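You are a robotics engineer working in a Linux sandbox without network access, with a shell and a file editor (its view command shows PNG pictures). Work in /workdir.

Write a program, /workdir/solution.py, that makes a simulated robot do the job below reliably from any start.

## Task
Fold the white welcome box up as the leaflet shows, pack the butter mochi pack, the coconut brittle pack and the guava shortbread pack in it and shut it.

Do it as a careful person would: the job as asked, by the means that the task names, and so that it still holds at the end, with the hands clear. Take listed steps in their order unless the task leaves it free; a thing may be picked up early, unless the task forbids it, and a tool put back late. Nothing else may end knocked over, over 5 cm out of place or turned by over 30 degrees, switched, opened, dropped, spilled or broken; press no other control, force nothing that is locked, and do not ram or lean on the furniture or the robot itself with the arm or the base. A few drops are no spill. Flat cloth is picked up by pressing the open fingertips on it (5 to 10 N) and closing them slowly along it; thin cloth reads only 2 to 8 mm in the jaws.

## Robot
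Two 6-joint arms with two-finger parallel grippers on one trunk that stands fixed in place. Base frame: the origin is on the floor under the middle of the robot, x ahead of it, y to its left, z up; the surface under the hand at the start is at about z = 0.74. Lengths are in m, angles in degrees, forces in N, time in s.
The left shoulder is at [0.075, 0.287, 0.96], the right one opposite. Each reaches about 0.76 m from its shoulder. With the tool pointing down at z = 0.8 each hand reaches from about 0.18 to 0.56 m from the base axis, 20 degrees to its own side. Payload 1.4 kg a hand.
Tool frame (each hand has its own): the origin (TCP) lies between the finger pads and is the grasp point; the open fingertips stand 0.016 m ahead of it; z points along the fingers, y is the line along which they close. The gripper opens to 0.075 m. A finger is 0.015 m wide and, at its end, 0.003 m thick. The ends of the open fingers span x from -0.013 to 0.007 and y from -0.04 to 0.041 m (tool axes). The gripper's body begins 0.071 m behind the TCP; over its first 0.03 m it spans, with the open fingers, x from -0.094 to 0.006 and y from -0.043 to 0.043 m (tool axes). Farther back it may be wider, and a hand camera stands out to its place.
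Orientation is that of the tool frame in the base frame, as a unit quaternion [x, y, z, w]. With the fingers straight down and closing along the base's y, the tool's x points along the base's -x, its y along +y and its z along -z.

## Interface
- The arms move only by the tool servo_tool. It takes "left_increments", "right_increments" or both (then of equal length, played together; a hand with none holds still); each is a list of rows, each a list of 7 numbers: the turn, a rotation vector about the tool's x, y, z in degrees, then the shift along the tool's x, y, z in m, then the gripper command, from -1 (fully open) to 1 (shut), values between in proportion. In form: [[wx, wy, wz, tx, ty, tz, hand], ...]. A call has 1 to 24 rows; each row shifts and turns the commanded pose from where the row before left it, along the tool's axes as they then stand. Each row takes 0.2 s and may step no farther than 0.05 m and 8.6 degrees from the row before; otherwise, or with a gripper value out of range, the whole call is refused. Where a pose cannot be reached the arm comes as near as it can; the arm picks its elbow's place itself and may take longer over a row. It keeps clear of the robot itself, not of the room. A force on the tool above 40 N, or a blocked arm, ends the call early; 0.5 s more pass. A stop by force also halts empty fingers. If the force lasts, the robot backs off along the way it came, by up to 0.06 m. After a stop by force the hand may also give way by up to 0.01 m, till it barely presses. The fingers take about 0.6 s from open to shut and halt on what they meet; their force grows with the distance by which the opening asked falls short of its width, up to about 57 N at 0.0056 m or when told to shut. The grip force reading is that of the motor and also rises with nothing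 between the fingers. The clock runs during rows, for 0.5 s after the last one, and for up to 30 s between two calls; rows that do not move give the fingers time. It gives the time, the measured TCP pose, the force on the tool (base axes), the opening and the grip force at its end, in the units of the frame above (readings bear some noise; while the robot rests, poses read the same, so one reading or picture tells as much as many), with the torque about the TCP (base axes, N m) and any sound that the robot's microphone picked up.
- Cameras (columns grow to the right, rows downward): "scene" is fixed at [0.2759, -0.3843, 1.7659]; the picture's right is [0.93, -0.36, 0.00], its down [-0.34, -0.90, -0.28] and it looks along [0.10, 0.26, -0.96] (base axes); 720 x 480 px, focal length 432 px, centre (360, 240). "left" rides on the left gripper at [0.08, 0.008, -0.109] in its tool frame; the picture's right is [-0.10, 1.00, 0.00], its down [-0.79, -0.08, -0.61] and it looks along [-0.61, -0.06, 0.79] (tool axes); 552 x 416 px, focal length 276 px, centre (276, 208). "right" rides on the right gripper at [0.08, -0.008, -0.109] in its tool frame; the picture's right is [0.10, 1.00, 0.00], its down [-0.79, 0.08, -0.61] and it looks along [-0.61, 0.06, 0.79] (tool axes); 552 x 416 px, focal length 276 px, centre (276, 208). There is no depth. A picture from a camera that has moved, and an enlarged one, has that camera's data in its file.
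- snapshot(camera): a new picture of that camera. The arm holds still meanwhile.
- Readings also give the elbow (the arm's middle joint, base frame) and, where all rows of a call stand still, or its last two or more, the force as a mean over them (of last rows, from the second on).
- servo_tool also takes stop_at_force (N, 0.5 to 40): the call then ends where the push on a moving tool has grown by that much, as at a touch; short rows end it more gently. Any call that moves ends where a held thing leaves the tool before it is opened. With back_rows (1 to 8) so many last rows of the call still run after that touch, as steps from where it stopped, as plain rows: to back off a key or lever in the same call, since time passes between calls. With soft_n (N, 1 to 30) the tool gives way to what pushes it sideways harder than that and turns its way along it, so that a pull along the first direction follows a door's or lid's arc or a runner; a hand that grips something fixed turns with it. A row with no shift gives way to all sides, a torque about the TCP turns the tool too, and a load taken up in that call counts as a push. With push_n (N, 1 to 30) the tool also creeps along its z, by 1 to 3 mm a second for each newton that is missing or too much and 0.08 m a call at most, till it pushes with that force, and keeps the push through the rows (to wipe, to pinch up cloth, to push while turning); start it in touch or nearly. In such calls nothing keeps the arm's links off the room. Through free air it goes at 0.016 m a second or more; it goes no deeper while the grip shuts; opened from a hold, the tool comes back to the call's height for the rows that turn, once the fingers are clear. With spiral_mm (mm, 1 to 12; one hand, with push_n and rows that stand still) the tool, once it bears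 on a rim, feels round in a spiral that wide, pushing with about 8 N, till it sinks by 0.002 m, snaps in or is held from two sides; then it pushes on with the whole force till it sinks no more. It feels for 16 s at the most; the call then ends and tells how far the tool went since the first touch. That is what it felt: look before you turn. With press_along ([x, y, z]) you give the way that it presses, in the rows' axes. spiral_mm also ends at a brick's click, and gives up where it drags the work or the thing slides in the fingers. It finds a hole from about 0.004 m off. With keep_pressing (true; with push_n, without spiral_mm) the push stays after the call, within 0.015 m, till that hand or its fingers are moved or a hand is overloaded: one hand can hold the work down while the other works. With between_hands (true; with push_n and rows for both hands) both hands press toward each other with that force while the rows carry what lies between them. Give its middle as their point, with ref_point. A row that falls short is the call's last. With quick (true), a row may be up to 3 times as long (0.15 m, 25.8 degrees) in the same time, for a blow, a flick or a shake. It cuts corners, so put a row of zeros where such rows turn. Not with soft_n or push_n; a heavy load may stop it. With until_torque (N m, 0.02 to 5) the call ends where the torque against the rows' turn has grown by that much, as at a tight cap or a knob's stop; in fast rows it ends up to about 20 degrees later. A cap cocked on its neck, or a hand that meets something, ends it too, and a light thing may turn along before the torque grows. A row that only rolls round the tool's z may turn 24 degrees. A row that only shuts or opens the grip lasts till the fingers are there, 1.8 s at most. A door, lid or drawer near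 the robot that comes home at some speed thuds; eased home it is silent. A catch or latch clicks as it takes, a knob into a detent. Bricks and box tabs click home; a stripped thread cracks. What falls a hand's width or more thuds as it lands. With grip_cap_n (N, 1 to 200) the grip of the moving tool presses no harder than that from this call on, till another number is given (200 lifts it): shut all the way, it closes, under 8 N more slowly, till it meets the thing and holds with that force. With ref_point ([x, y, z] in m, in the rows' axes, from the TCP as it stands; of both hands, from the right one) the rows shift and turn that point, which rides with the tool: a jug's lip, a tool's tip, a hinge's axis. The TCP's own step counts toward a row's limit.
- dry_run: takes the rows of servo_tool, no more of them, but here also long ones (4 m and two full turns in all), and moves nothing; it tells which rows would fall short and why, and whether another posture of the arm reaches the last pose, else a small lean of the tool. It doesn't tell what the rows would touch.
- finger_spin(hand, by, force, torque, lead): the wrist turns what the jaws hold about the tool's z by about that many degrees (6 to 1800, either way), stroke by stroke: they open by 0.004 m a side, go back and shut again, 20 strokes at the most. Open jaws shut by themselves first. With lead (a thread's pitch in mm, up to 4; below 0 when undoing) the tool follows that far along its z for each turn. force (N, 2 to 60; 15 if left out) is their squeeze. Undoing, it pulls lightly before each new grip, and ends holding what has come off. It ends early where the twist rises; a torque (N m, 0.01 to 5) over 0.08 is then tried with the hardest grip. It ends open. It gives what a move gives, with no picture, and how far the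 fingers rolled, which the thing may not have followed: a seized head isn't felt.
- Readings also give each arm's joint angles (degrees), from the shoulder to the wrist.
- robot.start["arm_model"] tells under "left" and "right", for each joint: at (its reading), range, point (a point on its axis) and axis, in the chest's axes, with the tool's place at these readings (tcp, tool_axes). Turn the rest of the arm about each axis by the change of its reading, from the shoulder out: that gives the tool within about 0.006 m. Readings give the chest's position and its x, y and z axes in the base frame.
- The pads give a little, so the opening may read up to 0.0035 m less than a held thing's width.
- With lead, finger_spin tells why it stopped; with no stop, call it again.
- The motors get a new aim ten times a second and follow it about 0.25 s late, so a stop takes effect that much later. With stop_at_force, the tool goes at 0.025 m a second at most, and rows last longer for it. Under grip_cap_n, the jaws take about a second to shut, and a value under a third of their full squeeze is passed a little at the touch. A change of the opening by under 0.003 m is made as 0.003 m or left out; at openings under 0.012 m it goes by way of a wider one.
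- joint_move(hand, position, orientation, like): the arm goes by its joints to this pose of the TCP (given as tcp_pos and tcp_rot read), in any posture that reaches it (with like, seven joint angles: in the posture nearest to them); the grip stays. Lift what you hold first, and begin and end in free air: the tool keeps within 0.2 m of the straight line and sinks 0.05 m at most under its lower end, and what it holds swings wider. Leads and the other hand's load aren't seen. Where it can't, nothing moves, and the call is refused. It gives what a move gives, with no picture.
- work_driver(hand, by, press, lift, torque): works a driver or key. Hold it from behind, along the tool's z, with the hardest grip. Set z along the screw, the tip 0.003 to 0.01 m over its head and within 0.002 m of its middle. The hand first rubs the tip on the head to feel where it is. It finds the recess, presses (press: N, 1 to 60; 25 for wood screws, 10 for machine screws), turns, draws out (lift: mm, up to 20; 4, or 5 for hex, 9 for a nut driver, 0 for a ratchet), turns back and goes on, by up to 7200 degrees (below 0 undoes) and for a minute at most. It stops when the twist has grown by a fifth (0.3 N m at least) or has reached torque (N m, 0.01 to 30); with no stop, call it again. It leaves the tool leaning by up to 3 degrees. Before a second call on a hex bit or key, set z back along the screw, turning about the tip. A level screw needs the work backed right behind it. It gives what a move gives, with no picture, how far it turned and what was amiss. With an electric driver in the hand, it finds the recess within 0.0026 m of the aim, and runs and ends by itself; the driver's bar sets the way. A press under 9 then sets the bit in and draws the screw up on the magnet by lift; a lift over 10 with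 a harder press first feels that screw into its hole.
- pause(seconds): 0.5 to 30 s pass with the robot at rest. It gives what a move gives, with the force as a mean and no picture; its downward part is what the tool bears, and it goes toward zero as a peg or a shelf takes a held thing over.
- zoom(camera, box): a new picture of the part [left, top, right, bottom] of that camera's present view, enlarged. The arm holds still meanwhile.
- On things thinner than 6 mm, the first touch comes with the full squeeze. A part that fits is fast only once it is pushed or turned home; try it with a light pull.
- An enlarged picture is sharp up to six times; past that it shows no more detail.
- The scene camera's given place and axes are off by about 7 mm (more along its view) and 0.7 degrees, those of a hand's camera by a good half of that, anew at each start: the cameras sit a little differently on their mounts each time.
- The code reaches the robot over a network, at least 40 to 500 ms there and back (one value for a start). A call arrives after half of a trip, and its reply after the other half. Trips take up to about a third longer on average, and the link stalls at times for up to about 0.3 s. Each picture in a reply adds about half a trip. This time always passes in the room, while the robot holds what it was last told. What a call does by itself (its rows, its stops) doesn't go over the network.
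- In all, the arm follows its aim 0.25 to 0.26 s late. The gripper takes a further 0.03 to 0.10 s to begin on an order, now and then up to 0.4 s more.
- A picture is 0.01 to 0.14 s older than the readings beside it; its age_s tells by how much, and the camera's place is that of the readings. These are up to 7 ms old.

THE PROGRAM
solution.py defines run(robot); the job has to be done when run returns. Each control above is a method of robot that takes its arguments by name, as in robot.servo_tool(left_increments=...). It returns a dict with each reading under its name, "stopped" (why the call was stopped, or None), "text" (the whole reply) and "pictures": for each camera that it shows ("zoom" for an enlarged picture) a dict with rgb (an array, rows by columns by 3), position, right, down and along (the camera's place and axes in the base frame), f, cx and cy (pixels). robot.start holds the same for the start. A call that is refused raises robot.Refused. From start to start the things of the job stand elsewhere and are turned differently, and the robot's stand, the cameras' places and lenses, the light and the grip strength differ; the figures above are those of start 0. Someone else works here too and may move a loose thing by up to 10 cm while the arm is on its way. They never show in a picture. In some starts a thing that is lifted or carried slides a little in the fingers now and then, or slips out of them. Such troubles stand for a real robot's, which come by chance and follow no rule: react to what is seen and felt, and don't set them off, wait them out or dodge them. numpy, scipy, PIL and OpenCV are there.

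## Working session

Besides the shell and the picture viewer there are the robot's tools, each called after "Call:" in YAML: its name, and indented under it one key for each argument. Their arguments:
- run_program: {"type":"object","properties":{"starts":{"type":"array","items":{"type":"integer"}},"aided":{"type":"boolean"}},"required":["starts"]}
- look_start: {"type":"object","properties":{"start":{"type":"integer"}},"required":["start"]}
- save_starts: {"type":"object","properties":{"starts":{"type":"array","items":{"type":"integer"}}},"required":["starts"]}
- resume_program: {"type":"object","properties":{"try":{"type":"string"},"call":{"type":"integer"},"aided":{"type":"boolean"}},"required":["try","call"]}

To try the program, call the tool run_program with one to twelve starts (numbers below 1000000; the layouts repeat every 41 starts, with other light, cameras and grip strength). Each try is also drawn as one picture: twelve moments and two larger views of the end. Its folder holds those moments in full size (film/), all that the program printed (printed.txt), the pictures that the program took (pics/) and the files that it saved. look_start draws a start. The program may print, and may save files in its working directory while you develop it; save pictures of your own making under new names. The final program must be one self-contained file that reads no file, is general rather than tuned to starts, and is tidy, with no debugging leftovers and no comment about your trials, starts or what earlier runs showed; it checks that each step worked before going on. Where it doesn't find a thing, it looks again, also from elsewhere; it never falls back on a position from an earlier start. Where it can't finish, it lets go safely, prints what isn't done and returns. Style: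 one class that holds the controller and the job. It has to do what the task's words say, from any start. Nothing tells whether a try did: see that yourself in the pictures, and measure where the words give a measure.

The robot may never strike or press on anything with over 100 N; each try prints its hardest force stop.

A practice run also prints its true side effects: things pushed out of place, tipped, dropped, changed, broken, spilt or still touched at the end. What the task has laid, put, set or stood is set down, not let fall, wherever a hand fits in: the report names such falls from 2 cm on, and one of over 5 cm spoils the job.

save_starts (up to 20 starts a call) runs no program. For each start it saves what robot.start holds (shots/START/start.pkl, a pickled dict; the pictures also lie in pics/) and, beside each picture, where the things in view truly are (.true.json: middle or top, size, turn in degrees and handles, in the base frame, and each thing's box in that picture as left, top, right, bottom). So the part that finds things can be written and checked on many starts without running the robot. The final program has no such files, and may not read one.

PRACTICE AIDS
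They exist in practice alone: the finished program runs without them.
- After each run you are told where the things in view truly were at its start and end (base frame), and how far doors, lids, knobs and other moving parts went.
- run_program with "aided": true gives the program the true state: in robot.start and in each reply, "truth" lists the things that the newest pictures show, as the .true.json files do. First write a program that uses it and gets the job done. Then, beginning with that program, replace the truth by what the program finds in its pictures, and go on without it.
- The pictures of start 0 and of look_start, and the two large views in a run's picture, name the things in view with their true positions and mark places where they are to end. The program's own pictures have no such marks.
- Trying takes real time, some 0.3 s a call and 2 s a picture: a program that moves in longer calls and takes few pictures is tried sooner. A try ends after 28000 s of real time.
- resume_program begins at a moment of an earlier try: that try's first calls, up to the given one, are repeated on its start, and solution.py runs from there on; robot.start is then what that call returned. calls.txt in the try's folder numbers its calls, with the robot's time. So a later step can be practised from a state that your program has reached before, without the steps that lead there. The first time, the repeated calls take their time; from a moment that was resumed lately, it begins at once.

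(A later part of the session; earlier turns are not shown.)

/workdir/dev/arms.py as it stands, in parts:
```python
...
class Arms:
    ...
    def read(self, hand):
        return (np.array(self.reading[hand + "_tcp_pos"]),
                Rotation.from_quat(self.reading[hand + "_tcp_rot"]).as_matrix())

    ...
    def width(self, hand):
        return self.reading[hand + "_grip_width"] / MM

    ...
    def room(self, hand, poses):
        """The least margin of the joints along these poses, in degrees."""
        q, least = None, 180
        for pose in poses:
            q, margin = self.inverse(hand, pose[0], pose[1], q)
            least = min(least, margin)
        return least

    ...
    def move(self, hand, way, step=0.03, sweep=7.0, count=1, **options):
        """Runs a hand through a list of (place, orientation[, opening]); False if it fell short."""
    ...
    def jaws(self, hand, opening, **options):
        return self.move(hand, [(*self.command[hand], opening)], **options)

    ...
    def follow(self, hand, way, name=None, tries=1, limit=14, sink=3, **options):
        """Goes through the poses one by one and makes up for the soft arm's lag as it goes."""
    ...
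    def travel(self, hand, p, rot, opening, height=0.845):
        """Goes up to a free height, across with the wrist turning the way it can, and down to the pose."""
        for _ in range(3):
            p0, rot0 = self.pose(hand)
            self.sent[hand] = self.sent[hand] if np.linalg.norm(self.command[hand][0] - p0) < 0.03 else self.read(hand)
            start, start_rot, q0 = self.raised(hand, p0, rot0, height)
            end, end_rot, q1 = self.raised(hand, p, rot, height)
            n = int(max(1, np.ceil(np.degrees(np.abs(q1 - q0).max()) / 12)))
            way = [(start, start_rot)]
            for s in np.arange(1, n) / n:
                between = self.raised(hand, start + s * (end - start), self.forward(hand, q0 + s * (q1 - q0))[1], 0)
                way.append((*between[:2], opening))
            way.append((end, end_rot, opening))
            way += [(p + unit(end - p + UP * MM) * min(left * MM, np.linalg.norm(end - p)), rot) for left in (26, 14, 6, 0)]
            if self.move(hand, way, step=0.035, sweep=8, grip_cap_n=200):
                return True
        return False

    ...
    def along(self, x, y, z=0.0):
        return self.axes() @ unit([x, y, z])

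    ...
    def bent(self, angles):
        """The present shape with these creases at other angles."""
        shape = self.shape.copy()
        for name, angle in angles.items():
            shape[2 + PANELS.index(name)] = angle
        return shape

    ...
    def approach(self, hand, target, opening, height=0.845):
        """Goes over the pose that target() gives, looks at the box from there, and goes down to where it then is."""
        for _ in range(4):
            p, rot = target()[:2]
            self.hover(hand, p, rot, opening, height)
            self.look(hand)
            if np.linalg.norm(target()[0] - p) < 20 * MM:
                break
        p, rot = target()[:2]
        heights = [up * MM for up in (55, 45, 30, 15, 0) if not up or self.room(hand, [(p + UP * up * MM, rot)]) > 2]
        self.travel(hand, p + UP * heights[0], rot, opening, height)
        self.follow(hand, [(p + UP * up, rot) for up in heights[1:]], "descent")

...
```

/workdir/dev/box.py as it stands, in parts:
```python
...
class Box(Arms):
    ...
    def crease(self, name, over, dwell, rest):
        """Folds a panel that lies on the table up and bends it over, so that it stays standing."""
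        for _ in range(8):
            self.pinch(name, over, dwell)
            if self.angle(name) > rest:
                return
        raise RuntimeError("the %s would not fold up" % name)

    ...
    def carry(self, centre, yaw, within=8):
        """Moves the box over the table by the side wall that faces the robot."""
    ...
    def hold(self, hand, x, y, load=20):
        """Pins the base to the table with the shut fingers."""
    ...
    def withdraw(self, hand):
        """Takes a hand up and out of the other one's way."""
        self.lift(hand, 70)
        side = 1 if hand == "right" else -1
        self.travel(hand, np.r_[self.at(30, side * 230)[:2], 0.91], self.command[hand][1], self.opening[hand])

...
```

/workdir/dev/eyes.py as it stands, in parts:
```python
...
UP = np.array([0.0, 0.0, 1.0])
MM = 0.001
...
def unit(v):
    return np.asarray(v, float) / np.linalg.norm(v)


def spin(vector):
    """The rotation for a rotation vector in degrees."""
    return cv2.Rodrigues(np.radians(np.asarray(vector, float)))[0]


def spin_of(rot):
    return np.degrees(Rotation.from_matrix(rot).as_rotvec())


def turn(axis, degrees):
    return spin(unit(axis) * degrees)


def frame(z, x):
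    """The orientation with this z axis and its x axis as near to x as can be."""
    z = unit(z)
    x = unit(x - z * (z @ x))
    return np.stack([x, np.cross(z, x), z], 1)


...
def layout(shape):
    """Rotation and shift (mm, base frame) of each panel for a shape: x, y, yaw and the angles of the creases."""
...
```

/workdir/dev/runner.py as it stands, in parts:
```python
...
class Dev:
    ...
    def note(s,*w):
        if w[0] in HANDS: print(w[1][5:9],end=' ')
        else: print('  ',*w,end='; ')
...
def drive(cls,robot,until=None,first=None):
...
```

```bash
cd /workdir/dev; cat box.py; cat runner.py
```

```text
from arms import *


def finger_points():
    """Points on the two shut fingers, in the tool's axes, from the middle of their tips."""
    back = np.arange(0, 0.07, 0.002)
    return np.array([(x, side * (0.003 + 0.21 * b), -b) for b in back
                     for x in (0.007, -0.008 - 0.7 * b) for side in (-1, 1)])


class Box(Arms):
    def pinch(self, name, over, dwell):
        """Pins a panel's parent with one finger and works the panel up with the other.

        A low panel is taken by its free edge and rocked up; one that stands is folded over and held there."""
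        hand = "right"
        _, point, outward, depth = CREASES[name]
        angle = self.angle(name)
        flat, low = angle < 9, angle < 35
        inset = 6 if flat else min(66 - depth * max(cos(angle - 8), 0), depth + 8)
        opening = depth + 13 if flat else 75
        level = -0.5 - np.degrees(CARD / opening) if flat else 0
        steepest = 32 if self.along(*outward)[0] < -0.7 else 38 if flat else 44

        def pose(lean, width, pitch, side, up=0.0):
            inward = -self.along(*outward)
            axis = np.cross(UP, inward)
            rot = turn(axis, lean) @ turn(inward, pitch) @ frame(-UP, side * axis)
            middle = self.at(*point, CARD + up) + (inward * inset - turn(axis, lean) @ inward * width / 2) * MM
            return middle - rot @ [0.007 if side * pitch < 0 else -0.008 if pitch else 0, 0, TIP], rot

        def ease(grip):
            ends = pose(level, opening, *grip, 15), pose(steepest, depth, *grip)
            return min(self.room(hand, ends), 4) - abs(grip[0]) / 20 + 0.01 * self.room(hand, ends[:1])

        pitches = (0, 8, -8) if flat else (0, 12, -12, 24, -24)
        grip = max(((pitch, side) for pitch in pitches for side in (1, -1)), key=ease)
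        self.approach(hand, lambda: pose(level, opening, *grip, 4), opening)
        up = (self.touch(hand) - pose(level, opening, *grip)[0][2]) / MM
        self.note(name, grip, "ease %.1f up %.1f" % (ease(grip), up))
        load, pivot = 26, self.at(*point, CARD) - self.along(*outward) * inset * MM

        def pressed(lean, width, shove=0.0, short=0.0):
            """The tool leant about its pinned finger, with the jaws told to close this much past the width."""
            push = -load * UP - shove * self.along(*outward)
            return (*self.bearing(hand, *pose(lean, width, *grip, up), push, pivot), width - short)

        def press(*step, **options):
            nonlocal up
            self.move(hand, [pressed(*step)], **options)
            up = np.clip(up - 0.15 * (load - self.force(hand)[2]), -8, 8)
            self.trace(name, step[0])

        up += 4
        press(level, opening, count=3, grip_cap_n=200)
        press(level, opening)
        press(level, opening)
        if low:
            for _ in range(6):
                before = self.width(hand)
                press(level, before - 2, 0, 8, count=2, grip_cap_n=14)
                if before - self.width(hand) < 1:
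                    break
            pinned, leans = self.width(hand) - depth * cos(angle), np.linspace(0, steepest - level, 9)[1:]
            rises = np.minimum(depth * sin(angle) + pinned * sin(leans), depth)
            widths = pinned * cos(leans) + np.sqrt(depth ** 2 - rises ** 2) - leans / 9
            self.move(hand, [pressed(level + lean, width, 5, 8) for lean, width in zip(leans, widths)], sweep=4.5)
            lean = steepest
        else:
            for bend in np.linspace(30, over, 8):
                x, z = 0.75 * depth * cos(bend) + inset, 0.75 * depth * sin(bend) - CARD
                x = max(x, 9)
                lean = np.clip(np.degrees(np.arctan2(z, x)), 0, steepest)
                press(lean, x / cos(lean), np.interp(bend, (50, 110, 150, 175), (0, 9, 9, 5)), count=2, grip_cap_n=30)
        self.wait(4 if low else dwell)
        self.trace(name, 99)
        load = 16
        self.move(hand, [pressed(lean, width, 2) for width in np.linspace(self.width(hand), 75, 6)[1:]], grip_cap_n=200)
        self.lift(hand, 20)
        self.hover(hand, *pose(0, 75, 0, grip[1]), 75)
        self.look(hand, name)
        print()

    def crease(self, name, over, dwell, rest):
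        """Folds a panel that lies on the table up and bends it over, so that it stays standing."""
        for _ in range(8):
            self.pinch(name, over, dwell)
            if self.angle(name) > rest:
                return
        raise RuntimeError("the %s would not fold up" % name)

    def slide(self, centre):
        """Slides the flat blank over the table with two fingertips pressed on its base."""
        hand = "right"
        for _ in range(3):
            if np.linalg.norm(centre - self.shape[:2] * MM) < 18 * MM:
                return
            self.approach(hand, lambda: (self.at(25, 0, 8) + UP * TIP, frame(-UP, self.along(1, 0))), 75)
            self.touch(hand)
            p, rot = self.pose(hand)
            way = np.r_[centre - self.shape[:2] * MM, 0]
            length = np.linalg.norm(way) / MM
            twist = np.clip(wrap(180 - self.shape[2]), -0.3 * length, 0.3 * length)
            self.move(hand, [self.bearing(hand, p, rot, -20 * UP)])
            self.move(hand, [self.bearing(hand, p + way * s, turn(UP, twist * s) @ rot, 12 * unit(way) - 20 * UP)
                             for s in np.linspace(0, 1.1, 7)], count=2)
            self.trace("right side", 0)
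            self.shape[:3] += *(self.pose(hand)[0] - p)[:2] / MM, twist / 2
            self.lift(hand, 80)
            self.look(hand)

    def carry(self, centre, yaw, within=8):
        """Moves the box over the table by the side wall that faces the robot."""
        hand = "right"

        def poses(side):
            way, twist = np.r_[centre - self.shape[:2] * MM, 0], wrap(yaw - self.shape[2])
            p, middle = self.at(88.5, 0, 18) + UP * TIP, self.at(0, 0)
            return [(middle + way * s + turn(UP, twist * s) @ (p - middle),
                     turn(UP, twist * s) @ frame(-UP, self.along(0, side))) for s in np.linspace(0, 1, 6)]

        for _ in range(3):
            if np.linalg.norm(centre / MM - self.shape[:2]) < within and abs(wrap(yaw - self.shape[2])) < within / 2:
                return
            side = max((1, -1), key=lambda side: self.room(hand, poses(side)))
            self.approach(hand, lambda: (poses(side)[0][0] + self.along(1, 0) * 4 * MM, poses(side)[0][1]), 45)
            self.move(hand, [(*poses(side)[0], 0)], count=6, grip_cap_n=25)
            if self.width(hand) > 1:
                self.move(hand, poses(side), step=0.012, sweep=4)
                self.shape[:3] = *centre / MM, yaw
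            self.jaws(hand, 30, count=2, grip_cap_n=200)
            self.lift(hand, 80)
            self.look(hand)

    def apart(self, hand, poses, least):
        """An orientation, leaning away from the other hand, with which all of poses(orientation) are in reach."""
        side = 1 if hand == "right" else -1
        away = unit((poses(np.eye(3))[0][0] - self.shoulder(hand)) * [1, 1, 0])
        for more in range(0, 44, 4):
            rot = frame(self.along(0, side) * -np.tan(np.radians(least)) + away * np.tan(np.radians(more)) - UP,
                        self.along(1, 0))
            way = poses(rot)
            if self.room(hand, [(way[0][0] + UP * 45 * MM, way[0][1])] + way) > 8:
                break
        return rot

    def hold(self, hand, x, y, load=20):
        """Pins the base to the table with the shut fingers."""
        def pose(rot):
            return self.at(x, y, CARD + 5) - rot[:, 2] * TIP, rot

        rot = self.apart(hand, lambda rot: [pose(rot)], 18)
        self.approach(hand, lambda: pose(rot), 0)
        self.touch(hand)
        self.move(hand, [self.bearing(hand, self.pose(hand)[0] + UP * 2 * MM, rot, -load * UP)], count=3)
        self.trace("right side", 0, hand)

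    def withdraw(self, hand):
        """Takes a hand up and out of the other one's way."""
        self.lift(hand, 70)
        side = 1 if hand == "right" else -1
        self.travel(hand, np.r_[self.at(30, side * 230)[:2], 0.91], self.command[hand][1], self.opening[hand])

    def fold_ear(self, name, hand, over=160):
        """Sweeps an ear in and far past square with the shut fingers, while the other hand holds the base."""
        wall, (side, end), _, length = CREASES[name]
        sign = np.sign(side)

        def pose(angle, rot, clear=0.0):
            height = np.interp(angle, (0, 60, 160), (12, 32, 16))
            radius = np.interp(angle, (30, 90), (length - 10, 36))
            hinge = self.at(sign * (88 + 45 * cos(self.angle(wall)) * (1 if clear else 0.4)), end, height)
            if sign > 0:
                rot = rot @ turn(UP, -np.sign(end) * np.interp(angle, (30, 150), (-45, 0)))
            fold = turn(UP, sign * np.sign(end) * angle)
            out, normal = fold @ self.along(0, end), fold @ self.along(-sign, 0)
            points = finger_points() @ rot.T
            points = points[points[:, 2] < (48 - height if clear else 42 - height) * MM]
            tip = (hinge + out * (radius * MM - np.mean(points @ out))
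                   - normal * ((CARD / 2 + clear) * MM + np.max(points @ normal)))
            return tip - rot[:, 2] * TIP, rot

        first = min(self.angle(name), 90)
        angles = np.r_[np.arange(first + 15, over, 24), over, over]
        rot = self.apart(hand, lambda rot: [pose(first, rot, 9)] + [pose(a, rot) for a in angles[::2]], 10)
        self.approach(hand, lambda: pose(first, rot, 9), 0)
        self.follow(hand, [pose(a, rot) for a in angles], name)
        self.move(hand, [pose(a, rot, 4) for a in (120, 85)])
        self.lift(hand, 50)
        self.hover(hand, *pose(60, rot), 0)
        self.look(hand, name)
        print()

    def front_pose(self, u, z, lean, width, pitch):
        """The left tool with its inner fingertip u inside the front crease and z over the table."""
        rot = turn(self.along(0, 1), pitch) @ turn(self.along(1, 0), lean) @ frame(-UP, self.along(1, 0))
        inner = np.sign(rot[:, 1] @ self.along(0, 1)) * rot[:, 1]
        return self.at(0, u - 91.5, z) - inner * width / 2 * MM - rot[:, 2] * TIP, rot, width

    def front_way(self, rows):
        """The left tool's poses for rows of front_pose, pitched outward as far as the arm needs to reach them."""
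        for pitch in range(0, 44, 4):
            way = [self.front_pose(*row, pitch) for row in rows]
            if self.room("left", way) > 7:
                break
        self.note("pitch", pitch)
        return way

    def wall_grip(self, y, out=0.0):
        """The right tool's pose for gripping the side wall that faces the robot."""
        p = self.at(88.5 + out, y, 18) + UP * TIP
        return p, max((frame(-UP, self.along(0, side)) for side in (1, -1)), key=lambda rot: self.room("right", [(p, rot)]))

    def fold_sides(self):
        row = self.shape[1] * MM
        self.slide(np.array([min(0.45, self.shape[0] * MM), row]))
        self.crease("right side", 140, 8, 74)
        self.carry(np.array([0.40, row]), 180)
        self.crease("left side", 140, 8, 74)
        self.carry(np.array([0.43, row]), 180)

    def fold_ears(self):
        for end, holder, pusher, y in (("back", "left", "right", -40), ("front", "right", "left", 40)):
            self.withdraw(pusher)
            self.hold(holder, 0, y)
            for side in ("right", "left"):
                for _ in range(3):
                    self.fold_ear("%s %s ear" % (side, end), pusher)
                    if self.angle("%s %s ear" % (side, end)) > 78:
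                        break
            self.withdraw(holder)

    def reach_under(self):
        """Tips the tray back by its near wall and slips the left fingers under the inner wall's free end."""
        rows = [(-116, 30, 53, 0), (-92, 29, 53, 0), (-70, 29, 53, 0)]
        self.hover("left", *self.front_way(rows)[0])
        self.look("left")
        way = self.front_way(rows)
        self.approach("right", lambda: self.wall_grip(-10, 6), 55)
        p, rot = self.wall_grip(-10)
        self.move("right", [(p, rot, 0)], count=6, grip_cap_n=30)
        hinge, tilt = self.at(0, 91.5), turn(self.along(1, 0), -13)
        self.move("right", [(hinge + tilt @ (p - hinge) + UP * 3 * MM, tilt @ rot)], count=5)
        self.state()
        self.travel("left", *way[0])
        self.follow("left", way[1:], "wall top")
        self.move("right", [(p, rot)], count=5)
        self.jaws("right", 40, count=2, grip_cap_n=200)
        self.lift("right")
        self.shape = self.bent({"front wall": 15})
        self.hold("right", 0, 45, 26)

    def roll_front(self):
        hand = "left"
        way = self.front_way([(-69, 46, 46, 0), (-58, 60, 38, 0), (-41, 72, 31, 20), (-21, 79, 28, 50), (-1, 80, 28, 58),
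                              (17, 76, 28, 58), (30, 66, 28, 58), (30, 54, 26, 56),
                              (24, 44, 23, 52), (21, 34, 17, 45), (18, 23, 10, 37), (16, 13, 4, 32), (15, 6, 2, 30)])
        self.follow(hand, way[:8], "wall top")
        self.follow(hand, way[8:], "wall top", limit=0)
        for opening in (6, 8):
            self.jaws(hand, opening, count=6)
        self.trace("wall top", 0, hand)
        for _ in range(6):
            self.shift(hand, -UP * 3 * MM)
            if self.force(hand)[2] > 14:
                break
        self.trace("wall top", 1, hand)
        self.jaws(hand, 30, count=3)
        self.lift(hand)
        self.shape = self.bent({"front wall": 90, "wall top": 90, "inner wall": 85})

    def seat(self):
        hand = "right"
        self.withdraw("left")
        self.lift(hand)
        rot = turn(self.along(1, 0), -7) @ frame(-UP, self.along(0, 1))
        self.approach(hand, lambda: (self.at(0, -84.5, 57) - rot[:, 2] * TIP, rot), 0)
        self.touch(hand)
        p = self.pose(hand)[0]
        for load in (14, 22):
            self.move(hand, [self.bearing(hand, p, rot, -load * UP)], count=2)
            self.trace("wall top", load)
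        self.lift(hand)
        self.look(hand)
from eyes import CREASES, PANELS, HANDS, wrap
import pickle, glob, os, numpy as np
np.set_printoptions(precision=1,suppress=True,linewidth=200)
class Proxy:
    def __init__(s,r): s._r=r; s.n=0; s.start=r.start; s.Refused=r.Refused; s.truth={}; s.eat(r.start); s.last=''
    def eat(s,rep):
        for t in rep.get('truth',[]): s.truth[t['name'].replace('white welcome box','').strip() or 'box']=t
        if 't' in rep: s.t=rep['t']
    def __getattr__(s,k):
        f=getattr(s._r,k)
        def g(**kw):
            s.n+=1; rep=f(**kw); s.eat(rep)
            for pic in rep.get('pictures',{}).values(): s.picture=np.array(pic['rgb'],'u1')
            ex=[l for l in rep.get('text','').split('\n') if k in ('servo_tool','pause') and not l.startswith(tuple(h+x for h in ('left','right') for x in ('_',' joints allow'))+('t:','chest','stops so'))]
            for l in ex:
                l=l.replace('hand out of reach, approached as far as the arm can','').replace('(1 is at the shoulder)','').replace('; the commanded pose is now the measured one','').replace('(the readings are from after the stop)','')
                if l[-50:-30]!=s.last or 'stopped' in l or len(l)<60: print(' >>%d'%s.n,l[:100])
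                s.last=l[-50:-30]
            return rep
        return g
def short(n): return ''.join(w[0] for w in n.split())
class Dev:
    verbose=True
    def note(s,*w):
        if w[0] in HANDS: print(w[1][5:9],end=' ')
        else: print('  ',*w,end='; ')
    def true(s,n): return s.robot.truth.get(n,{}).get('now',0.0)
    def trace(s,name,miss,hand='right'):
        if not s.verbose or name is None: return
        if name=='descent': print('%.0f'%(1000*np.linalg.norm(miss[:2])),end='/'); return
        names={'wall top':('front wall','wall top','inner wall','right side','left side','right front ear','left front ear'),'lid':('back wall','lid','lid flap','right lid wing','left lid wing')}.get(name,(name,))
        a=','.join('%.0f'%s.true(n) for n in names)
        if miss is None: print('| rest',a,s.drift())
        elif isinstance(miss,np.ndarray): print('%s d%.0f F%.0f%s;'%(a,1000*np.linalg.norm(miss),s.force(hand)[2],s.drift()),end=' ')
        else: print('%d:%s/w%.0f/F%.0f%s'%(miss,a,s.width(hand),s.force(hand)[2],s.drift()),end=' ')
    def truepose(s):
        T=s.robot.truth; return np.r_[np.array(T['box']['centre'][:2])*1000,T['box']['yaw']%360]
    def drift(s):
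        b=s.robot.truth['box']; now=np.r_[np.array(b['centre'][:2])*1000,b['yaw']%360]; d=now-getattr(s,'seen',now)
        if np.abs(d).max()<2 and hasattr(s,'seen'): return ''
        s.seen=now; return '<%d,%d,%d>'%tuple(d.round())
    def state(s,tag=''):
        T=s.robot.truth; b=T['box']
        print(tag,'[%d] t%.0f'%(s.robot.n,s.robot.t),b['centre'][:2],b['yaw'],'tilt %d'%b['tilt'] if b['tilt'] else '',' '.join('%s=%.0f'%(short(n),t['now']) for n,t in sorted(T.items()) if abs(t.get('now',0))>1.5))
    cheat=True
    def trueshape(s):
        sh=s.shape.copy(); sh[:3]=s.truepose()
        for k,n in enumerate(CREASES):
            if n in s.robot.truth: sh[3+k]=s.true(n)
        return sh
    def fit(s,views,loose,*a,**k):
        prior=s.shape.copy(); out=super().fit(views,loose,*a,**k); view=views[0]; shape,share=out[:2]
        if 'box' not in s.robot.truth: true=None; print('  look %.2f'%share,shape.round(),end=';')
        else:
            if s.cheat: s.robot.snapshot(camera='scene')
            true=s.trueshape(); d=shape-true; d[2]=wrap(d[2])
            print('  L%s %.2f (%.0f,%.0f,%.1f)'%(view.get('hand','s')[0],share,*d[:3]),*['%s=%.0f%+.0f'%(short(n),true[3+k],d[3+k]) for k,n in enumerate(CREASES) if abs(d[3+k])>5 or n in loose],end=';')
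            if s.cheat:
                if np.abs(d[:3]).max()>9: shape[:3]=true[:3]
                shape[3:]=np.where(np.abs(d[3:])>5,true[3:],shape[3:])
        small=[{k:v for k,v in view.items() if k not in('light','blue','blind','rgb')} for view in views]
        pickle.dump(dict(views=small,prior=prior,loose=loose,true=true,found=shape.copy()),open('look%04d.pkl'%s.robot.n,'wb'))
        return out
    def view(s,hand):
        v=super().view(hand); v['raw']=s.robot.picture; return v
    def save(s,step):
        d={k:v for k,v in s.__dict__.items() if k!='robot'}; d['_n']=s.robot.n; d['_step']=step; d['_truth']=s.robot.truth
        pickle.dump(d,open('/workdir/ckpt/t%.1f_%s.pkl'%(s.robot.t,key(s.reading)),'wb'))
    def load(s):
        st=s.robot.start; ds=[pickle.load(open(f,'rb')) for f in sorted(glob.glob('/workdir/ckpt/t*.pkl'),key=os.path.getmtime)[::-1] if abs(float(f.split('/t')[-1].split('_')[0])-st['t'])<0.35]
        d=min(ds,key=lambda d:round(sum(np.abs(np.subtract(d['reading'][k],st[k])).sum() for k in ('right_tcp_pos','left_tcp_pos','chest position')),3))
        s.robot.n=d.pop('_n'); step=d.pop('_step'); s.robot.truth={**d.pop('_truth'),**s.robot.truth}; s.__dict__.update(d); return step
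def key(r): return '%d'%np.random.default_rng().integers(1e6)
def drive(cls,robot,until=None,first=None):
    import sys,traceback
    out=sys.stdout; sys.stdout=open('log.txt','w',buffering=1); p=Proxy(robot); j=None; done=[]
    try:
        if robot.start['t']>0:
            j=cls.__new__(cls); j.robot=p; k=j.load(); names=[f.__name__ for f in j.steps()]
            k=names.index(first) if first else names.index(k)+1
        else: j=cls(p); k=0
        for f in j.steps()[k:]:
            f(); j.reading=p.pause(seconds=0.5); j.save(f.__name__); j.state('\n== '+f.__name__); done.append('%s@%d'%(f.__name__,p.n))
            if f.__name__==until: break
    except RuntimeError as e: print('FAIL',e); done.append('FAIL %s'%e)
    except Exception: done.append(traceback.format_exc()[-500:]); print(done[-1])
    sys.stdout=out; print(*done)
    if 'box' in p.truth: j.state()
    return j
```

```bash
cd /workdir/dev; sed -n 470,784p job.py; cat fake.py t_dry.py dbg.py
```

```text
    def hold(self, hand, x, y, load=20):
        """Pins the base to the table with the shut fingers."""
        tip = self.at(x, y, CARD)
        rot = self.apart(hand, lambda rot: [(tip + UP * 15 * MM - rot[:, 2] * TIP, rot)], 18)
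        self.travel(hand, tip - rot[:, 2] * TIP + UP * 10 * MM, rot, 0)
        self.touch(hand)
        self.move({hand: [self.bearing(hand, self.pose(hand)[0], rot, -load * UP)]}, count=2)

    def follow(self, hand, way, name=None, limit=0.012, **options):
        """Goes through the poses one by one and makes up for the soft arm's lag as it goes."""
        lag = np.zeros(3)
        for p, rot, *opening in way:
            self.move({hand: [(p + lag, rot, *opening)]}, **{"step": 0.012, **options})
            lag += 0.7 * (p - self.pose(hand)[0])
            lag = np.clip(lag, -limit, limit) * [1, 1, 0] + UP * np.clip(lag[2], -2 * MM, 6 * MM)
            self.trace(name, (p - self.pose(hand)[0], lag), hand)

    def fold_ear(self, name, hand, over=160):
        """Sweeps an ear in and far past square with the shut fingers, while the other hand holds the base."""
        wall, (side, end), _, length = CREASES[name]
        sign, outward = np.sign(side), self.along(0, end)
        slant = 45 * cos(self.angle[wall])

        def pose(angle, rot, clear=0.0):
            height = np.interp(angle, (0, 60, 160), (12, 32, 16))
            radius = np.interp(angle, (30, 90), (length - 10, 36))
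            hinge = self.at(sign * (88 + slant * (1 if clear else 0.4)), end, height)
            if sign > 0:
                rot = rot @ turn(UP, -np.sign(end) * np.interp(angle, (30, 150), (-45, 0)))
            fold = turn(UP, sign * np.sign(end) * angle)
            out, normal = fold @ outward, fold @ self.along(-sign, 0)
            points = finger_points() @ rot.T
            points = points[points[:, 2] < (48 - height if clear else 42 - height) * MM]
            tip = (hinge + out * (radius * MM - np.mean(points @ out))
                   - normal * ((CARD / 2 + clear) * MM + np.max(points @ normal)))
            return tip - rot[:, 2] * TIP, rot

        first = min(self.angle[name], 90)
        angles = np.r_[np.arange(first + 15, over, 24), over, over]
        rot = self.apart(hand, lambda rot: [pose(first, rot, 9)] + [pose(a, rot) for a in angles[::2]], 10)
        self.travel(hand, *pose(first, rot, 9), 0)
        self.follow(hand, [pose(a, rot) for a in angles], name)
        self.move({hand: [pose(a, rot, 4) for a in (120, 85)]})
        self.lift(hand)
        self.trace(name, None)

    def against(self, name, angle, offset, radius, rot, clear=0.0):
        """The pose in which the shut fingers touch a panel's outer face, their tips this far from its crease."""
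        hinge, out, along, normal = self.panel(name, **{name: angle})
        points = finger_points() @ rot.T
        points = points[points @ out < (CREASES[name][3] + 1 - radius) * MM + max(0, np.min(points @ out))]
        tip = (hinge + along * offset * MM + out * radius * MM
               - normal * ((CARD / 2 + clear) * MM + np.max(points @ normal)))
        return tip - rot[:, 2] * TIP, rot

    def bend_over(self, name, hand, over, push, towards, offset=50):
        """Pushes a standing panel over and down, so that it springs back to square and no farther."""
        depth = CREASES[name][3]
        offset *= np.sign(self.panel(name)[2] @ towards)
        first = min(self.angle[name], 90)
        angles = np.linspace(first, 135, 4)[1:]

        def pose(angle, rot, clear=0.0):
            return self.against(name, angle, offset, depth - np.interp(angle, (70, 135), (18, 9)), rot, clear)

        rot = self.apart(hand, lambda rot: [pose(first, rot, 9)] + [pose(a, rot) for a in angles], 10)
        self.travel(hand, *pose(first, rot, 9), 0)
        self.follow(hand, [pose(a, rot) for a in angles], name)
        for share in (0.2, 0.4, 0.6, 0.8, 1):
            angle = 135 + share * (over - 135)
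            normal = self.panel(name, **{name: angle})[3]
            force = normal * (8 + share * (push - 8)) + 4 * normal * [1, 1, 0]
            self.move({hand: [self.bearing(hand, *pose(angle, rot), force)]}, count=2)
            self.trace(name, (pose(angle, rot)[0] - self.pose(hand)[0], 0), hand)
        self.move({hand: [pose(a, rot, 4) for a in (135, 110, 90)]}, count=2)
        self.lift(hand)
        self.trace(name, None)

    def push_in(self, name, hand, offset=0.0):
        """Pushes a side wall upright."""
        def pose(angle, rot, clear=0.0):
            return self.against(name, angle, offset, 30, rot, clear)

        rot = self.apart(hand, lambda rot: [pose(70, rot, 9), pose(100, rot)], 10)
        self.travel(hand, *pose(70, rot, 9), 0)
        self.follow(hand, [pose(a, rot) for a in (90, 104)], name)
        self.move({hand: [pose(75, rot, 5)]})
        self.lift(hand)
        self.trace(name, None)

    def withdraw(self, hand):
        """Takes a hand up and out of the other one's way."""
        self.lift(hand, 70)
        side = 1 if hand == "right" else -1
        p, rot = self.command[hand]
        self.travel(hand, np.r_[self.at(0, side * 220)[:2], 0.88], rot, self.opening[hand])

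    def take_wall(self, y=0.0):
        """Grips the side wall that faces the robot from above; gives the TCP's pose."""
        hand = "right"
        p = self.at(88.5, y, 18) + UP * TIP
        rot = max((frame(-UP, self.along(0, side)) for side in (1, -1)), key=lambda rot: self.room(hand, [(p, rot)]))
        self.travel(hand, p + self.along(1, 0) * 6 * MM, rot, 55)
        self.move({hand: [(p, rot, 0)]}, count=6, grip_cap_n=30)
        return p, rot

    def front_pose(self, u, z, lean, width, pitch):
        """The left tool with its inner fingertip u inside the front crease and z over the table."""
        rot = turn(self.along(0, 1), pitch) @ turn(self.along(1, 0), lean) @ frame(-UP, self.along(1, 0))
        inner = np.sign(rot[:, 1] @ self.along(0, 1)) * rot[:, 1]
        return self.at(0, u - 91.5, z) - inner * width / 2 * MM - rot[:, 2] * TIP, rot, width

    def front_way(self, rows):
        """The left tool's poses for rows of front_pose, pitched outward as far as the arm needs to reach them."""
        for pitch in range(0, 44, 4):
            way = [self.front_pose(*row, pitch) for row in rows]
            if self.room("left", way) > 7:
                break
        self.note("pitch", pitch)
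        return way

    def inner_wall(self):
        self.withdraw("left")
        self.lift("right")
        p, rot = self.take_wall(-10)
        hinge, tilt = self.at(0, 91.5), turn(self.along(1, 0), -13)
        self.move({"right": [(hinge + tilt @ (p - hinge) + UP * 3 * MM, tilt @ rot)]}, count=5)
        self.state()
        way = self.front_way([(-114, 36, 55, 0), (-90, 35, 55, 0), (-68, 35, 55, 0)])
        self.travel("left", *way[0])
        self.follow("left", way[1:], "wall top")
        self.move({"right": [(p, rot)]}, count=5)
        self.jaws("right", 40, count=2, grip_cap_n=200)
        self.lift("right")
        self.look()
        self.hold("right", 0, 45, 28)

    def roll_front(self):
        hand = "left"
        way = self.front_way([(-66, 52, 48, 0), (-54, 66, 40, 0), (-36, 78, 33, 20), (-16, 85, 30, 50), (4, 86, 30, 58),
                              (22, 82, 30, 58), (35, 72, 30, 58), (36, 60, 28, 56),
                              (30, 50, 25, 52), (28, 39, 19, 45), (25, 27, 12, 37), (23, 17, 6, 32), (22, 9, 4, 30)])
        self.follow(hand, way[:8], "wall top")
        self.follow(hand, way[8:], "wall top", limit=0)

    def click_home(self):
        hand = "left"
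        for opening in (6, 8):
            self.jaws(hand, opening, count=6)
        for _ in range(6):
            self.shift(hand, -UP * 3 * MM)
            if self.force(hand)[2] > 14:
                break
        self.jaws(hand, 30, count=3)
        self.lift(hand)

    def seat(self):
        hand = "right"
        self.park("left")
        self.lift(hand)
        self.look()
        rot = turn(self.along(1, 0), -7) @ frame(-UP, self.along(0, 1))
        self.travel(hand, self.at(0, -85.5, 61) - rot[:, 2] * TIP, rot, 0)
        self.touch(hand)
        p = self.pose(hand)[0]
        for load in (16, 26):
            self.move({hand: [self.bearing(hand, p, rot, -load * UP)]}, count=2)
        self.lift(hand)

    def flap(self):
        self.look()
        self.crease("lid flap", np.array([0.42, self.row + 0.05]), 98, 5, 58)

    def wings(self):
        self.crease("left lid wing", np.array([0.41, self.row + 0.05]), 174, 0.5, 88)
        self.crease("right lid wing", np.array([0.44, self.row + 0.05]), 174, 0.5, 88)

    def lid_point(self, wall, lid, x, s, out):
        """A point s from the lid's crease and so far out from its inner face, at these angles."""
        rot, shift = placed("lid", {"back wall": wall, "lid": lid})
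        return self.at(*(rot @ [x, CREASES["lid"][1][1] + s, CARD / 2 + out] + shift))

    def raise_lid(self):
        """Stands the back wall and the lid up by the near wing, which swivels between the fingers."""
        self.look()
        self.withdraw("right")
        self.hold("left", -20, -45)
        hand = "right"

        def pose(wall, opening):
            rot = turn(self.along(1, 0), np.interp(wall, (0, 85), (0, 55))) @ frame(-UP, self.along(0, 1))
            return self.lid_point(wall, 0, 82, 105, 28), rot, opening

        self.travel(hand, *pose(0, 36))
        self.jaws(hand, 0, count=5, grip_cap_n=14)
        self.note("w", self.width(hand))
        self.follow(hand, [pose(a, 0) for a in np.linspace(0, 85, 7)[1:]], "lid")
        self.follow(hand, [pose(a, 0) for a in (65, 45)], "lid")
        self.jaws(hand, 36, count=3, grip_cap_n=200)
        p, rot = self.command[hand]
        self.move({hand: [(p - rot[:, 2] * 50 * MM, rot)]})
        self.look()

    def lid_pose(self, wall, lid, clear=0.0):
        """The right tool with its shut fingers on the lid's outer face."""
        total = wall + lid
        rot = turn(self.along(1, 0), np.interp(total, (15, 50, 90, 160), (-50, -42, -25, -28))) @ frame(-UP, self.along(1, 0))
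        s = np.interp(total, (15, 45, 90, 150), (150, 140, 120, 95))
        hinge = self.lid_point(wall, lid, 0, 0, 0)
        out, normal = unit(self.lid_point(wall, lid, 0, 1, 0) - hinge), unit(self.lid_point(wall, lid, 0, 0, 1) - hinge)
        rot = self.eased("right", hinge + out * s * MM + UP * 0.03, rot)
        near = finger_points() @ rot.T
        near = near[near @ out < (174 - s) * MM + max(0, np.min(near @ out))]
        tip = hinge + out * s * MM - normal * ((CARD / 2 + clear) * MM + np.max(near @ normal))
        return tip - rot[:, 2] * TIP, rot

    def swing_lid(self):
        hand = "right"
        self.look()
        wall, lid = self.angle["back wall"], self.angle["lid"]
        self.lift("left", 70)
        way = self.front_way([(-14, 40, 40, 0), (-8, 30, 40, 0), (0, 30, 40, 0)])
        self.travel("left", *way[0])
        self.follow("left", way[1:], "lid")
        self.robot.snapshot(camera="left")
        p, rot = self.lid_pose(wall, lid, 10)
        self.travel(hand, p + self.along(0, 1) * 45 * MM, rot, 0, 0.90)
        self.move({hand: [(p, rot)]})
        self.follow(hand, [self.lid_pose(wall + (90 - wall) * s, lid + (30 - lid) * s) for s in np.linspace(0, 1, 8)], "lid")
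        self.follow(hand, [self.lid_pose(90, a) for a in (40, 50, 58, 66)], "lid")

    def tuck_way(self, rows):
        """The left tool's poses for rows of (y, z of the outer fingertip, lean, opening)."""
        def pose(y, z, lean, width, pitch):
            return self.front_pose(y + 91.5 + width * cos(lean), z + width * sin(lean) + 7.5 * sin(pitch), lean, width, pitch)

        for pitch in range(0, 44, 4):
            way = [pose(*row, pitch) for row in rows]
            if self.room("left", way) > 7:
                break
        self.note("pitch", pitch)
        return way

    def shut_lid(self):
        self.look()
        p, rot = self.pose("left")
        self.move({"left": [(p + UP * 2 * MM, rot), (p - rot[:, 2] * 60 * MM, rot)]}, count=2)
        way = self.tuck_way([(-195, 120, 22, 72), (-122, 120, 20, 72), (-116, 86, 18, 70),
                             (-96, 84, 13, 58), (-74, 80, 16, 56), (-56, 76, 16, 56), (-54, 76, 16, 56),
                             (-56, 66, 14, 56), (-60, 64, 3, 56), (-66, 64, -2, 56), (-84, 64, -4, 70)])
        self.travel("left", *way[0], 0.88)
        self.follow("left", way[1:3], "lid")
        self.state()
        p, rot = self.pose("right")
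        self.move({"right": [(p + UP * 25 * MM, rot), (p + UP * 25 * MM + self.along(0, 1) * 0.1, rot)]})
        rot = self.eased("right", self.at(0, 100, 80), turn(self.along(1, 0), -35) @ frame(-UP, self.along(1, 0)))
        self.follow("right", [(self.at(0, y, z) - rot[:, 2] * TIP, rot) for y, z in ((125, 60), (118, 38), (104, 38), (96, 38))], "lid")
        self.state()
        self.robot.snapshot(camera="left")
        self.follow("left", way[3:], "lid")
        self.state()
        self.robot.snapshot(camera="left")
        for _ in range(8):
            self.shift("left", -UP * 2 * MM)
            self.trace("lid", (np.zeros(3), 0), "left")
            if self.force("left")[2] > 10:
                break
        self.wait(8)
        self.lift("left", 80)
        self.state()
        self.shift("right", self.along(0, 1) * 0.03)
        self.lift("right", 80)
        self.wait(20)
        self.robot.snapshot(camera="left")

    def square_sides(self):
        self.carry(np.array([0.43, self.row]), 180)
        self.withdraw("right")
        self.hold("left", 0, -40)
        for name in ("right side", "left side"):
            self.bend_over(name, "right", 156, 22, self.along(0, 1))
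            self.look()

    def ears(self):
        for end, holder, pusher, y in (("back", "left", "right", -40), ("front", "right", "left", 40)):
            if end == "front":
                self.withdraw(pusher)
                self.hold(holder, 0, y)
            for side in ("right", "left"):
                self.fold_ear("%s %s ear" % (side, end), pusher)
                self.look()
        self.push_in("left side", "left", 50 * np.sign(self.panel("left side")[2] @ self.along(0, -1)))

    def note(self, *words):
        pass

    def trace(self, name, lean, hand="right"):
        pass

    def lay_square(self):
        self.look()
        self.park("left")
        self.slide(np.array([max(self.edge + 0.11, 0.385), self.centre[1]]), 180)

    def near_side(self):
        self.row = self.centre[1]
        self.crease("right side")

    def far_side(self):
        self.carry(np.array([0.39, self.row]), 180)
        self.crease("left side")

    def steps(self):
        return [self.lay_square, self.near_side, self.far_side, self.square_sides, self.ears, self.inner_wall, self.roll_front, self.click_home,
                self.seat, self.flap, self.wings, self.raise_lid, self.swing_lid, self.shut_lid]
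"""Kinematic stand-in: checks rows and joint limits only."""
from box import *
from dbg import shot
import traceback
class Fake:
    class Refused(Exception): pass
    def __init__(s,n):
        s.start,s.T=shot(n); s.kin=Arms(s); s.r={k:v for k,v in s.start.items() if k!='pictures'}; s.r.update(stopped=None,text='')
        s.kin.reading=s.r; s.kin.flaws={h:np.zeros(18) for h in HANDS}; s.cmd={h:s.kin.read(h) for h in HANDS}; s.n=0; s.rows=0; s.floor=0.7425; s.least=40; s.path=[]
    def servo_tool(s,**kw):
        s.n+=1; s.r=dict(s.r,text='')
        for h in HANDS:
            rows=kw.get(h+'_increments')
            if not rows: continue
            assert len(rows)<=24; p,rot=s.cmd[h]; q=np.radians(np.array(s.r[h+'_joint angles'])[JOINTS]); s.rows+=len(rows)
            for i,row in enumerate(rows):
                assert np.linalg.norm(row[:3])<=8.6 and np.linalg.norm(row[3:6])<=0.05 and abs(row[6])<=1,row
                p=p+rot@row[3:6]; rot=rot@spin(row[:3]); q,m=s.kin.inverse(h,p,rot,q); s.path.append((h,p,rot,q))
                if m<1.0:
                    print('!!',h,'call',s.n,'row',i,'of',len(rows),'margin %.1f'%m,np.degrees(q).round(),p.round(3),[f.name for f in traceback.extract_stack()[-7:-2]][::-1])
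                    if m<-3: s.r['text']=h+' hand out of reach'; p,rot=s.kin.forward(h,q)[:2]; break
            s.cmd[h]=p,rot; ja=np.zeros(7); ja[JOINTS]=np.degrees(q); tip=(p+rot[:,2]*TIP)[2]
            s.r.update({h+'_tcp_pos':p,h+'_tcp_rot':Rotation.from_matrix(rot).as_quat(),h+'_joint angles':ja,h+'_force':[0,0,min(26,max(0,(s.floor-tip)*4000))],h+'_grip_width':max((1-row[6])*0.0375,min(s.least*MM,s.r[h+'_grip_width']))})
        return s.r
    def pause(s,seconds): return s.r
class Dry:
    def note(s,*w): pass
    def state(s,*w): pass
    def error(s,hand,q,flaws=None): return np.zeros(3),np.eye(3)
    def view(s,hand): pass
    def fit(s,views,loose,*a,**k):
        for n in loose:
            a=s.angle(n); s.shape=s.bent({n:92 if "ear" in n else 20 if a<9 else 45 if a<30 else 88})
        return s.shape,1
    def touch(s,hand,**k): return s.pose(hand)[0][2]-4*MM
def dry(cls,n):
    j=type('D',(Dry,cls),{})(Fake(n)); T=j.robot.T['box']; j.shape[:3]=*np.array(T['centre'][:2])/MM,T['yaw']%360
    for h in HANDS: j.park(h)
    return j
from fake import *
import sys
for n in map(int,sys.argv[1:]):
    j=dry(Box,n); print('==',n,j.shape[:3])
    for f in (j.fold_sides,j.fold_ears,j.reach_under,j.roll_front,j.seat): f(); print(f.__name__,j.robot.n,j.robot.rows,end='; ')
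    print()
from eyes import *
import pickle,json,time
np.set_printoptions(precision=1,suppress=True,linewidth=200)
def show(view,shape,text=''):
    im=np.clip(view['rgb']-6,0,255)[...,::-1].astype('u1').copy(); rim=rims(view,shape)
    for p,s in zip(rim['at'],matches(view,rim,4)[1]): cv2.circle(im,tuple((p*8).astype(int).tolist()),7,(0,150,0) if s>0.5 else (0,0,255),-1,cv2.LINE_AA,3)
    cv2.putText(im,text,(4,im.shape[0]-8),0,0.55,(0,255,255),1); return im
def sheet(ims,cols,out='/workdir/pics/t.png',W=None):
    W=W or 1500//cols; H=W*3//4; o=[]
    for k,i in enumerate(ims):
        s=min(W/i.shape[1],H/i.shape[0]); i=cv2.resize(i,None,fx=s,fy=s,interpolation=cv2.INTER_AREA if s<1 else cv2.INTER_CUBIC)
        c=np.zeros((H,W,3),np.uint8); c[:i.shape[0],:i.shape[1]]=i[:H,:W]; o.append(c)
    while len(o)%cols: o.append(np.zeros_like(o[0]))
    cv2.imwrite(out,np.vstack([np.hstack(o[i:i+cols]) for i in range(0,len(o),cols)]))
def shot(n):
    st=pickle.load(open(f'/workdir/shots/{n}/start.pkl','rb')); T={}
    for c in ('scene','left','right'):
        for t in json.load(open(f'/workdir/shots/{n}/pics/000_{c}.true.json'))['things']: T[t['name'].replace('white welcome box','').strip() or 'box']=t
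    return st,T
def loadpic(f):
    p=json.load(open(f[:-4]+'.json')); p['rgb']=cv2.imread(f)[...,::-1]; return p
def loadlook(f):
    d=pickle.load(open(f,'rb'))
    if 'view' in d: d['views']=[{**d['view'],'raw':d['rgb']}]
    d['views']=[{**make_view(dict(rgb=v['raw'],right=v['rot'][:,0],down=v['rot'][:,1],along=v['rot'][:,2],position=v['eye']*MM,f=v['f'],cx=0,cy=0),'hand' in v),**v} for v in d['views']]
    d['view']=d['views'][0]; return d
```

```bash
cd /workdir/dev; python - <<'E'
s=open('arms.py').read()
old="""            way += [(p + unit(end - p + UP * MM) * min(left * MM, np.linalg.norm(end - p)), rot) for left in (26, 14, 6, 0)]
"""
new="""            shares = np.minimum(np.array([26, 14, 6, 0]) * MM / (np.linalg.norm(end - p) + 1e-6), 1)
            way += [(p + s * (end - p), rot @ spin(s * spin_of(rot.T @ end_rot))) for s in shares]
"""
assert old in s; s=s.replace(old,new)
s=s.replace("self.room(hand, [(p + UP * up * MM, rot)]) > 2]","self.room(hand, [(p + UP * up * MM, rot)]) > 4]")
open('arms.py','w').write(s)
E
time python t_dry.py 5 1 2 9 15 18 2>&1 | cut -c1-220 | grep -v '^$' | head -60
```

```text
== 5 [ 519. -190.  170.]
fold_sides 157 672; 
fold_ears 253 1060; reach_under 275 1175; roll_front 295 1219; seat 307 1286; 
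== 1 [462. -87. 145.]
fold_sides 127 536; 
fold_ears 222 915; reach_under 244 1030; roll_front 264 1074; seat 276 1139; 
== 2 [ 478. -100.  169.]
fold_sides 156 669; 
fold_ears 251 1054; reach_under 273 1169; roll_front 293 1213; seat 305 1278; 
== 9 [ 467. -248.  146.]
fold_sides 130 536; 
fold_ears 226 930; reach_under 248 1045; roll_front 268 1092; seat 280 1159; 
== 15 [ 379. -133.  186.]
fold_sides 131 540; 
fold_ears 226 921; reach_under 248 1036; roll_front 268 1080; seat 280 1145; 
== 18 [ 485. -260.  156.]
fold_sides 157 657; 
fold_ears 253 1058; reach_under 275 1173; roll_front 295 1220; seat 307 1287; 
real	0m16.526s
user	0m15.827s
sys	0m0.241s
```

```bash
cd /workdir/dev; cat >> box.py <<'E'

    def fold_flap(self):
        self.row = self.shape[1] * MM + 0.05
        self.withdraw("left")
        self.carry(np.array([0.41, self.row]), 180)
        self.crease("lid flap", 98, 5, 58)

    def fold_wings(self):
        self.carry(np.array([0.41, self.row]), 180)
        self.crease("left lid wing", 174, 0.5, 88)
        self.carry(np.array([0.44, self.row]), 180)
        self.crease("right lid wing", 174, 0.5, 88)

    def lid_point(self, wall, lid, x, s, out):
        """A point s from the lid's crease and so far out from its inner face, at these angles."""
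        rot, shift = (part[PANELS.index("lid")] for part in layout(self.bent({"back wall": wall, "lid": lid})))
        return (rot @ [x, CREASES["lid"][1][1] + s, CARD / 2 + out] + shift) * MM

    def raise_lid(self):
        """Stands the back wall and the lid up by the near wing, which swivels between the fingers."""
        hand = "right"
        self.withdraw(hand)
        self.hold("left", -20, -45)

        def pose(wall, opening):
            rot = turn(self.along(1, 0), np.interp(wall, (0, 85), (0, 55))) @ frame(-UP, self.along(0, 1))
            return self.lid_point(wall, 0, 82, 105, 28), rot, opening

        self.approach(hand, lambda: pose(0, 36), 36)
        self.jaws(hand, 0, count=5, grip_cap_n=14)
        self.note("w", self.width(hand))
        self.follow(hand, [pose(a, 0) for a in np.linspace(0, 85, 7)[1:]], "lid")
        self.follow(hand, [pose(a, 0) for a in (65, 45)], "lid")
        self.jaws(hand, 36, count=3, grip_cap_n=200)
        p, rot = self.command[hand]
        self.move(hand, [(p - rot[:, 2] * 50 * MM, rot)])
E
cat > ../solution.py <<'E'
import sys; sys.path.insert(0,'/workdir/dev')
from box import *; from runner import *
class J(Dev,Box):
    def steps(s): return [s.find_blank,s.calibrate,s.fold_sides,s.fold_ears,s.reach_under,s.roll_front,s.seat,s.fold_flap,s.fold_wings,s.raise_lid]
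def run(robot):
    j=drive(J,robot)
E
sed -i 's/j.seat):/j.seat,j.fold_flap,j.fold_wings,j.raise_lid):/' t_dry.py; python t_dry.py 5 0 6 9 2>&1 | cut -c1-220 | grep -v '^$' | head -40
```

```text
== 5 [ 519. -190.  170.]
fold_sides 157 672; 
fold_ears 253 1060; reach_under 275 1175; roll_front 295 1219; seat 307 1286; 
fold_flap 373 1552; 
Traceback (most recent call last):
  File "/workdir/dev/t_dry.py", line 5, in <module>
    for f in (j.fold_sides,j.fold_ears,j.reach_under,j.roll_front,j.seat,j.fold_flap,j.fold_wings,j.raise_lid): f(); print(f.__name__,j.robot.n,j.robot.rows,end='; ')
                                                                                                                ~^^
  File "/workdir/dev/box.py", line 294, in fold_wings
    self.crease("left lid wing", 174, 0.5, 88)
    ~~~~~~~~~~~^^^^^^^^^^^^^^^^^^^^^^^^^^^^^^^
  File "/workdir/dev/box.py", line 90, in crease
    raise RuntimeError("the %s would not fold up" % name)
RuntimeError: the left lid wing would not fold up
```

```bash
cd /workdir/dev; sed -i 's/45 if a<30 else 88/45 if a<30 else 90/' fake.py; python t_dry.py 5 0 6 9 2>&1 | cut -c1-220 | grep -v '^$' | head -40
```

```text
== 5 [ 519. -190.  170.]
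fold_sides 157 672; 
fold_ears 253 1056; reach_under 275 1171; roll_front 295 1215; seat 307 1282; 
fold_flap 373 1550; 
fold_wings 493 2053; !! right call 516 row 3 of 4 margin -2.5 [ 39.  48.  86.  88. 129. -35.] [ 0.4 -0.2  0.9] ['follow', 'raise_lid', '<module>']
raise_lid 520 2188; 
== 0 [ 503. -211.  170.]
fold_sides 157 666; 
fold_ears 252 1049; reach_under 274 1164; roll_front 294 1209; seat 306 1275; 
fold_flap 372 1541; 
fold_wings 492 2043; raise_lid 519 2178; 
== 6 [ 404. -141.  162.]
fold_sides 130 530; 
fold_ears 225 913; reach_under 247 1028; roll_front 267 1072; seat 279 1135; 
fold_flap 345 1398; 
fold_wings 466 1924; !! right call 489 row 1 of 4 margin -10.8 [ 42.  49.  80.  88. 125. -35.] [ 0.4 -0.2  0.9] ['follow', 'raise_lid', '<module>']
raise_lid 493 2053; 
== 9 [ 467. -248.  146.]
fold_sides 130 536; 
fold_ears 226 929; reach_under 248 1044; roll_front 268 1091; seat 280 1158; 
fold_flap 346 1427; 
fold_wings 466 1930; raise_lid 493 2062; 
```

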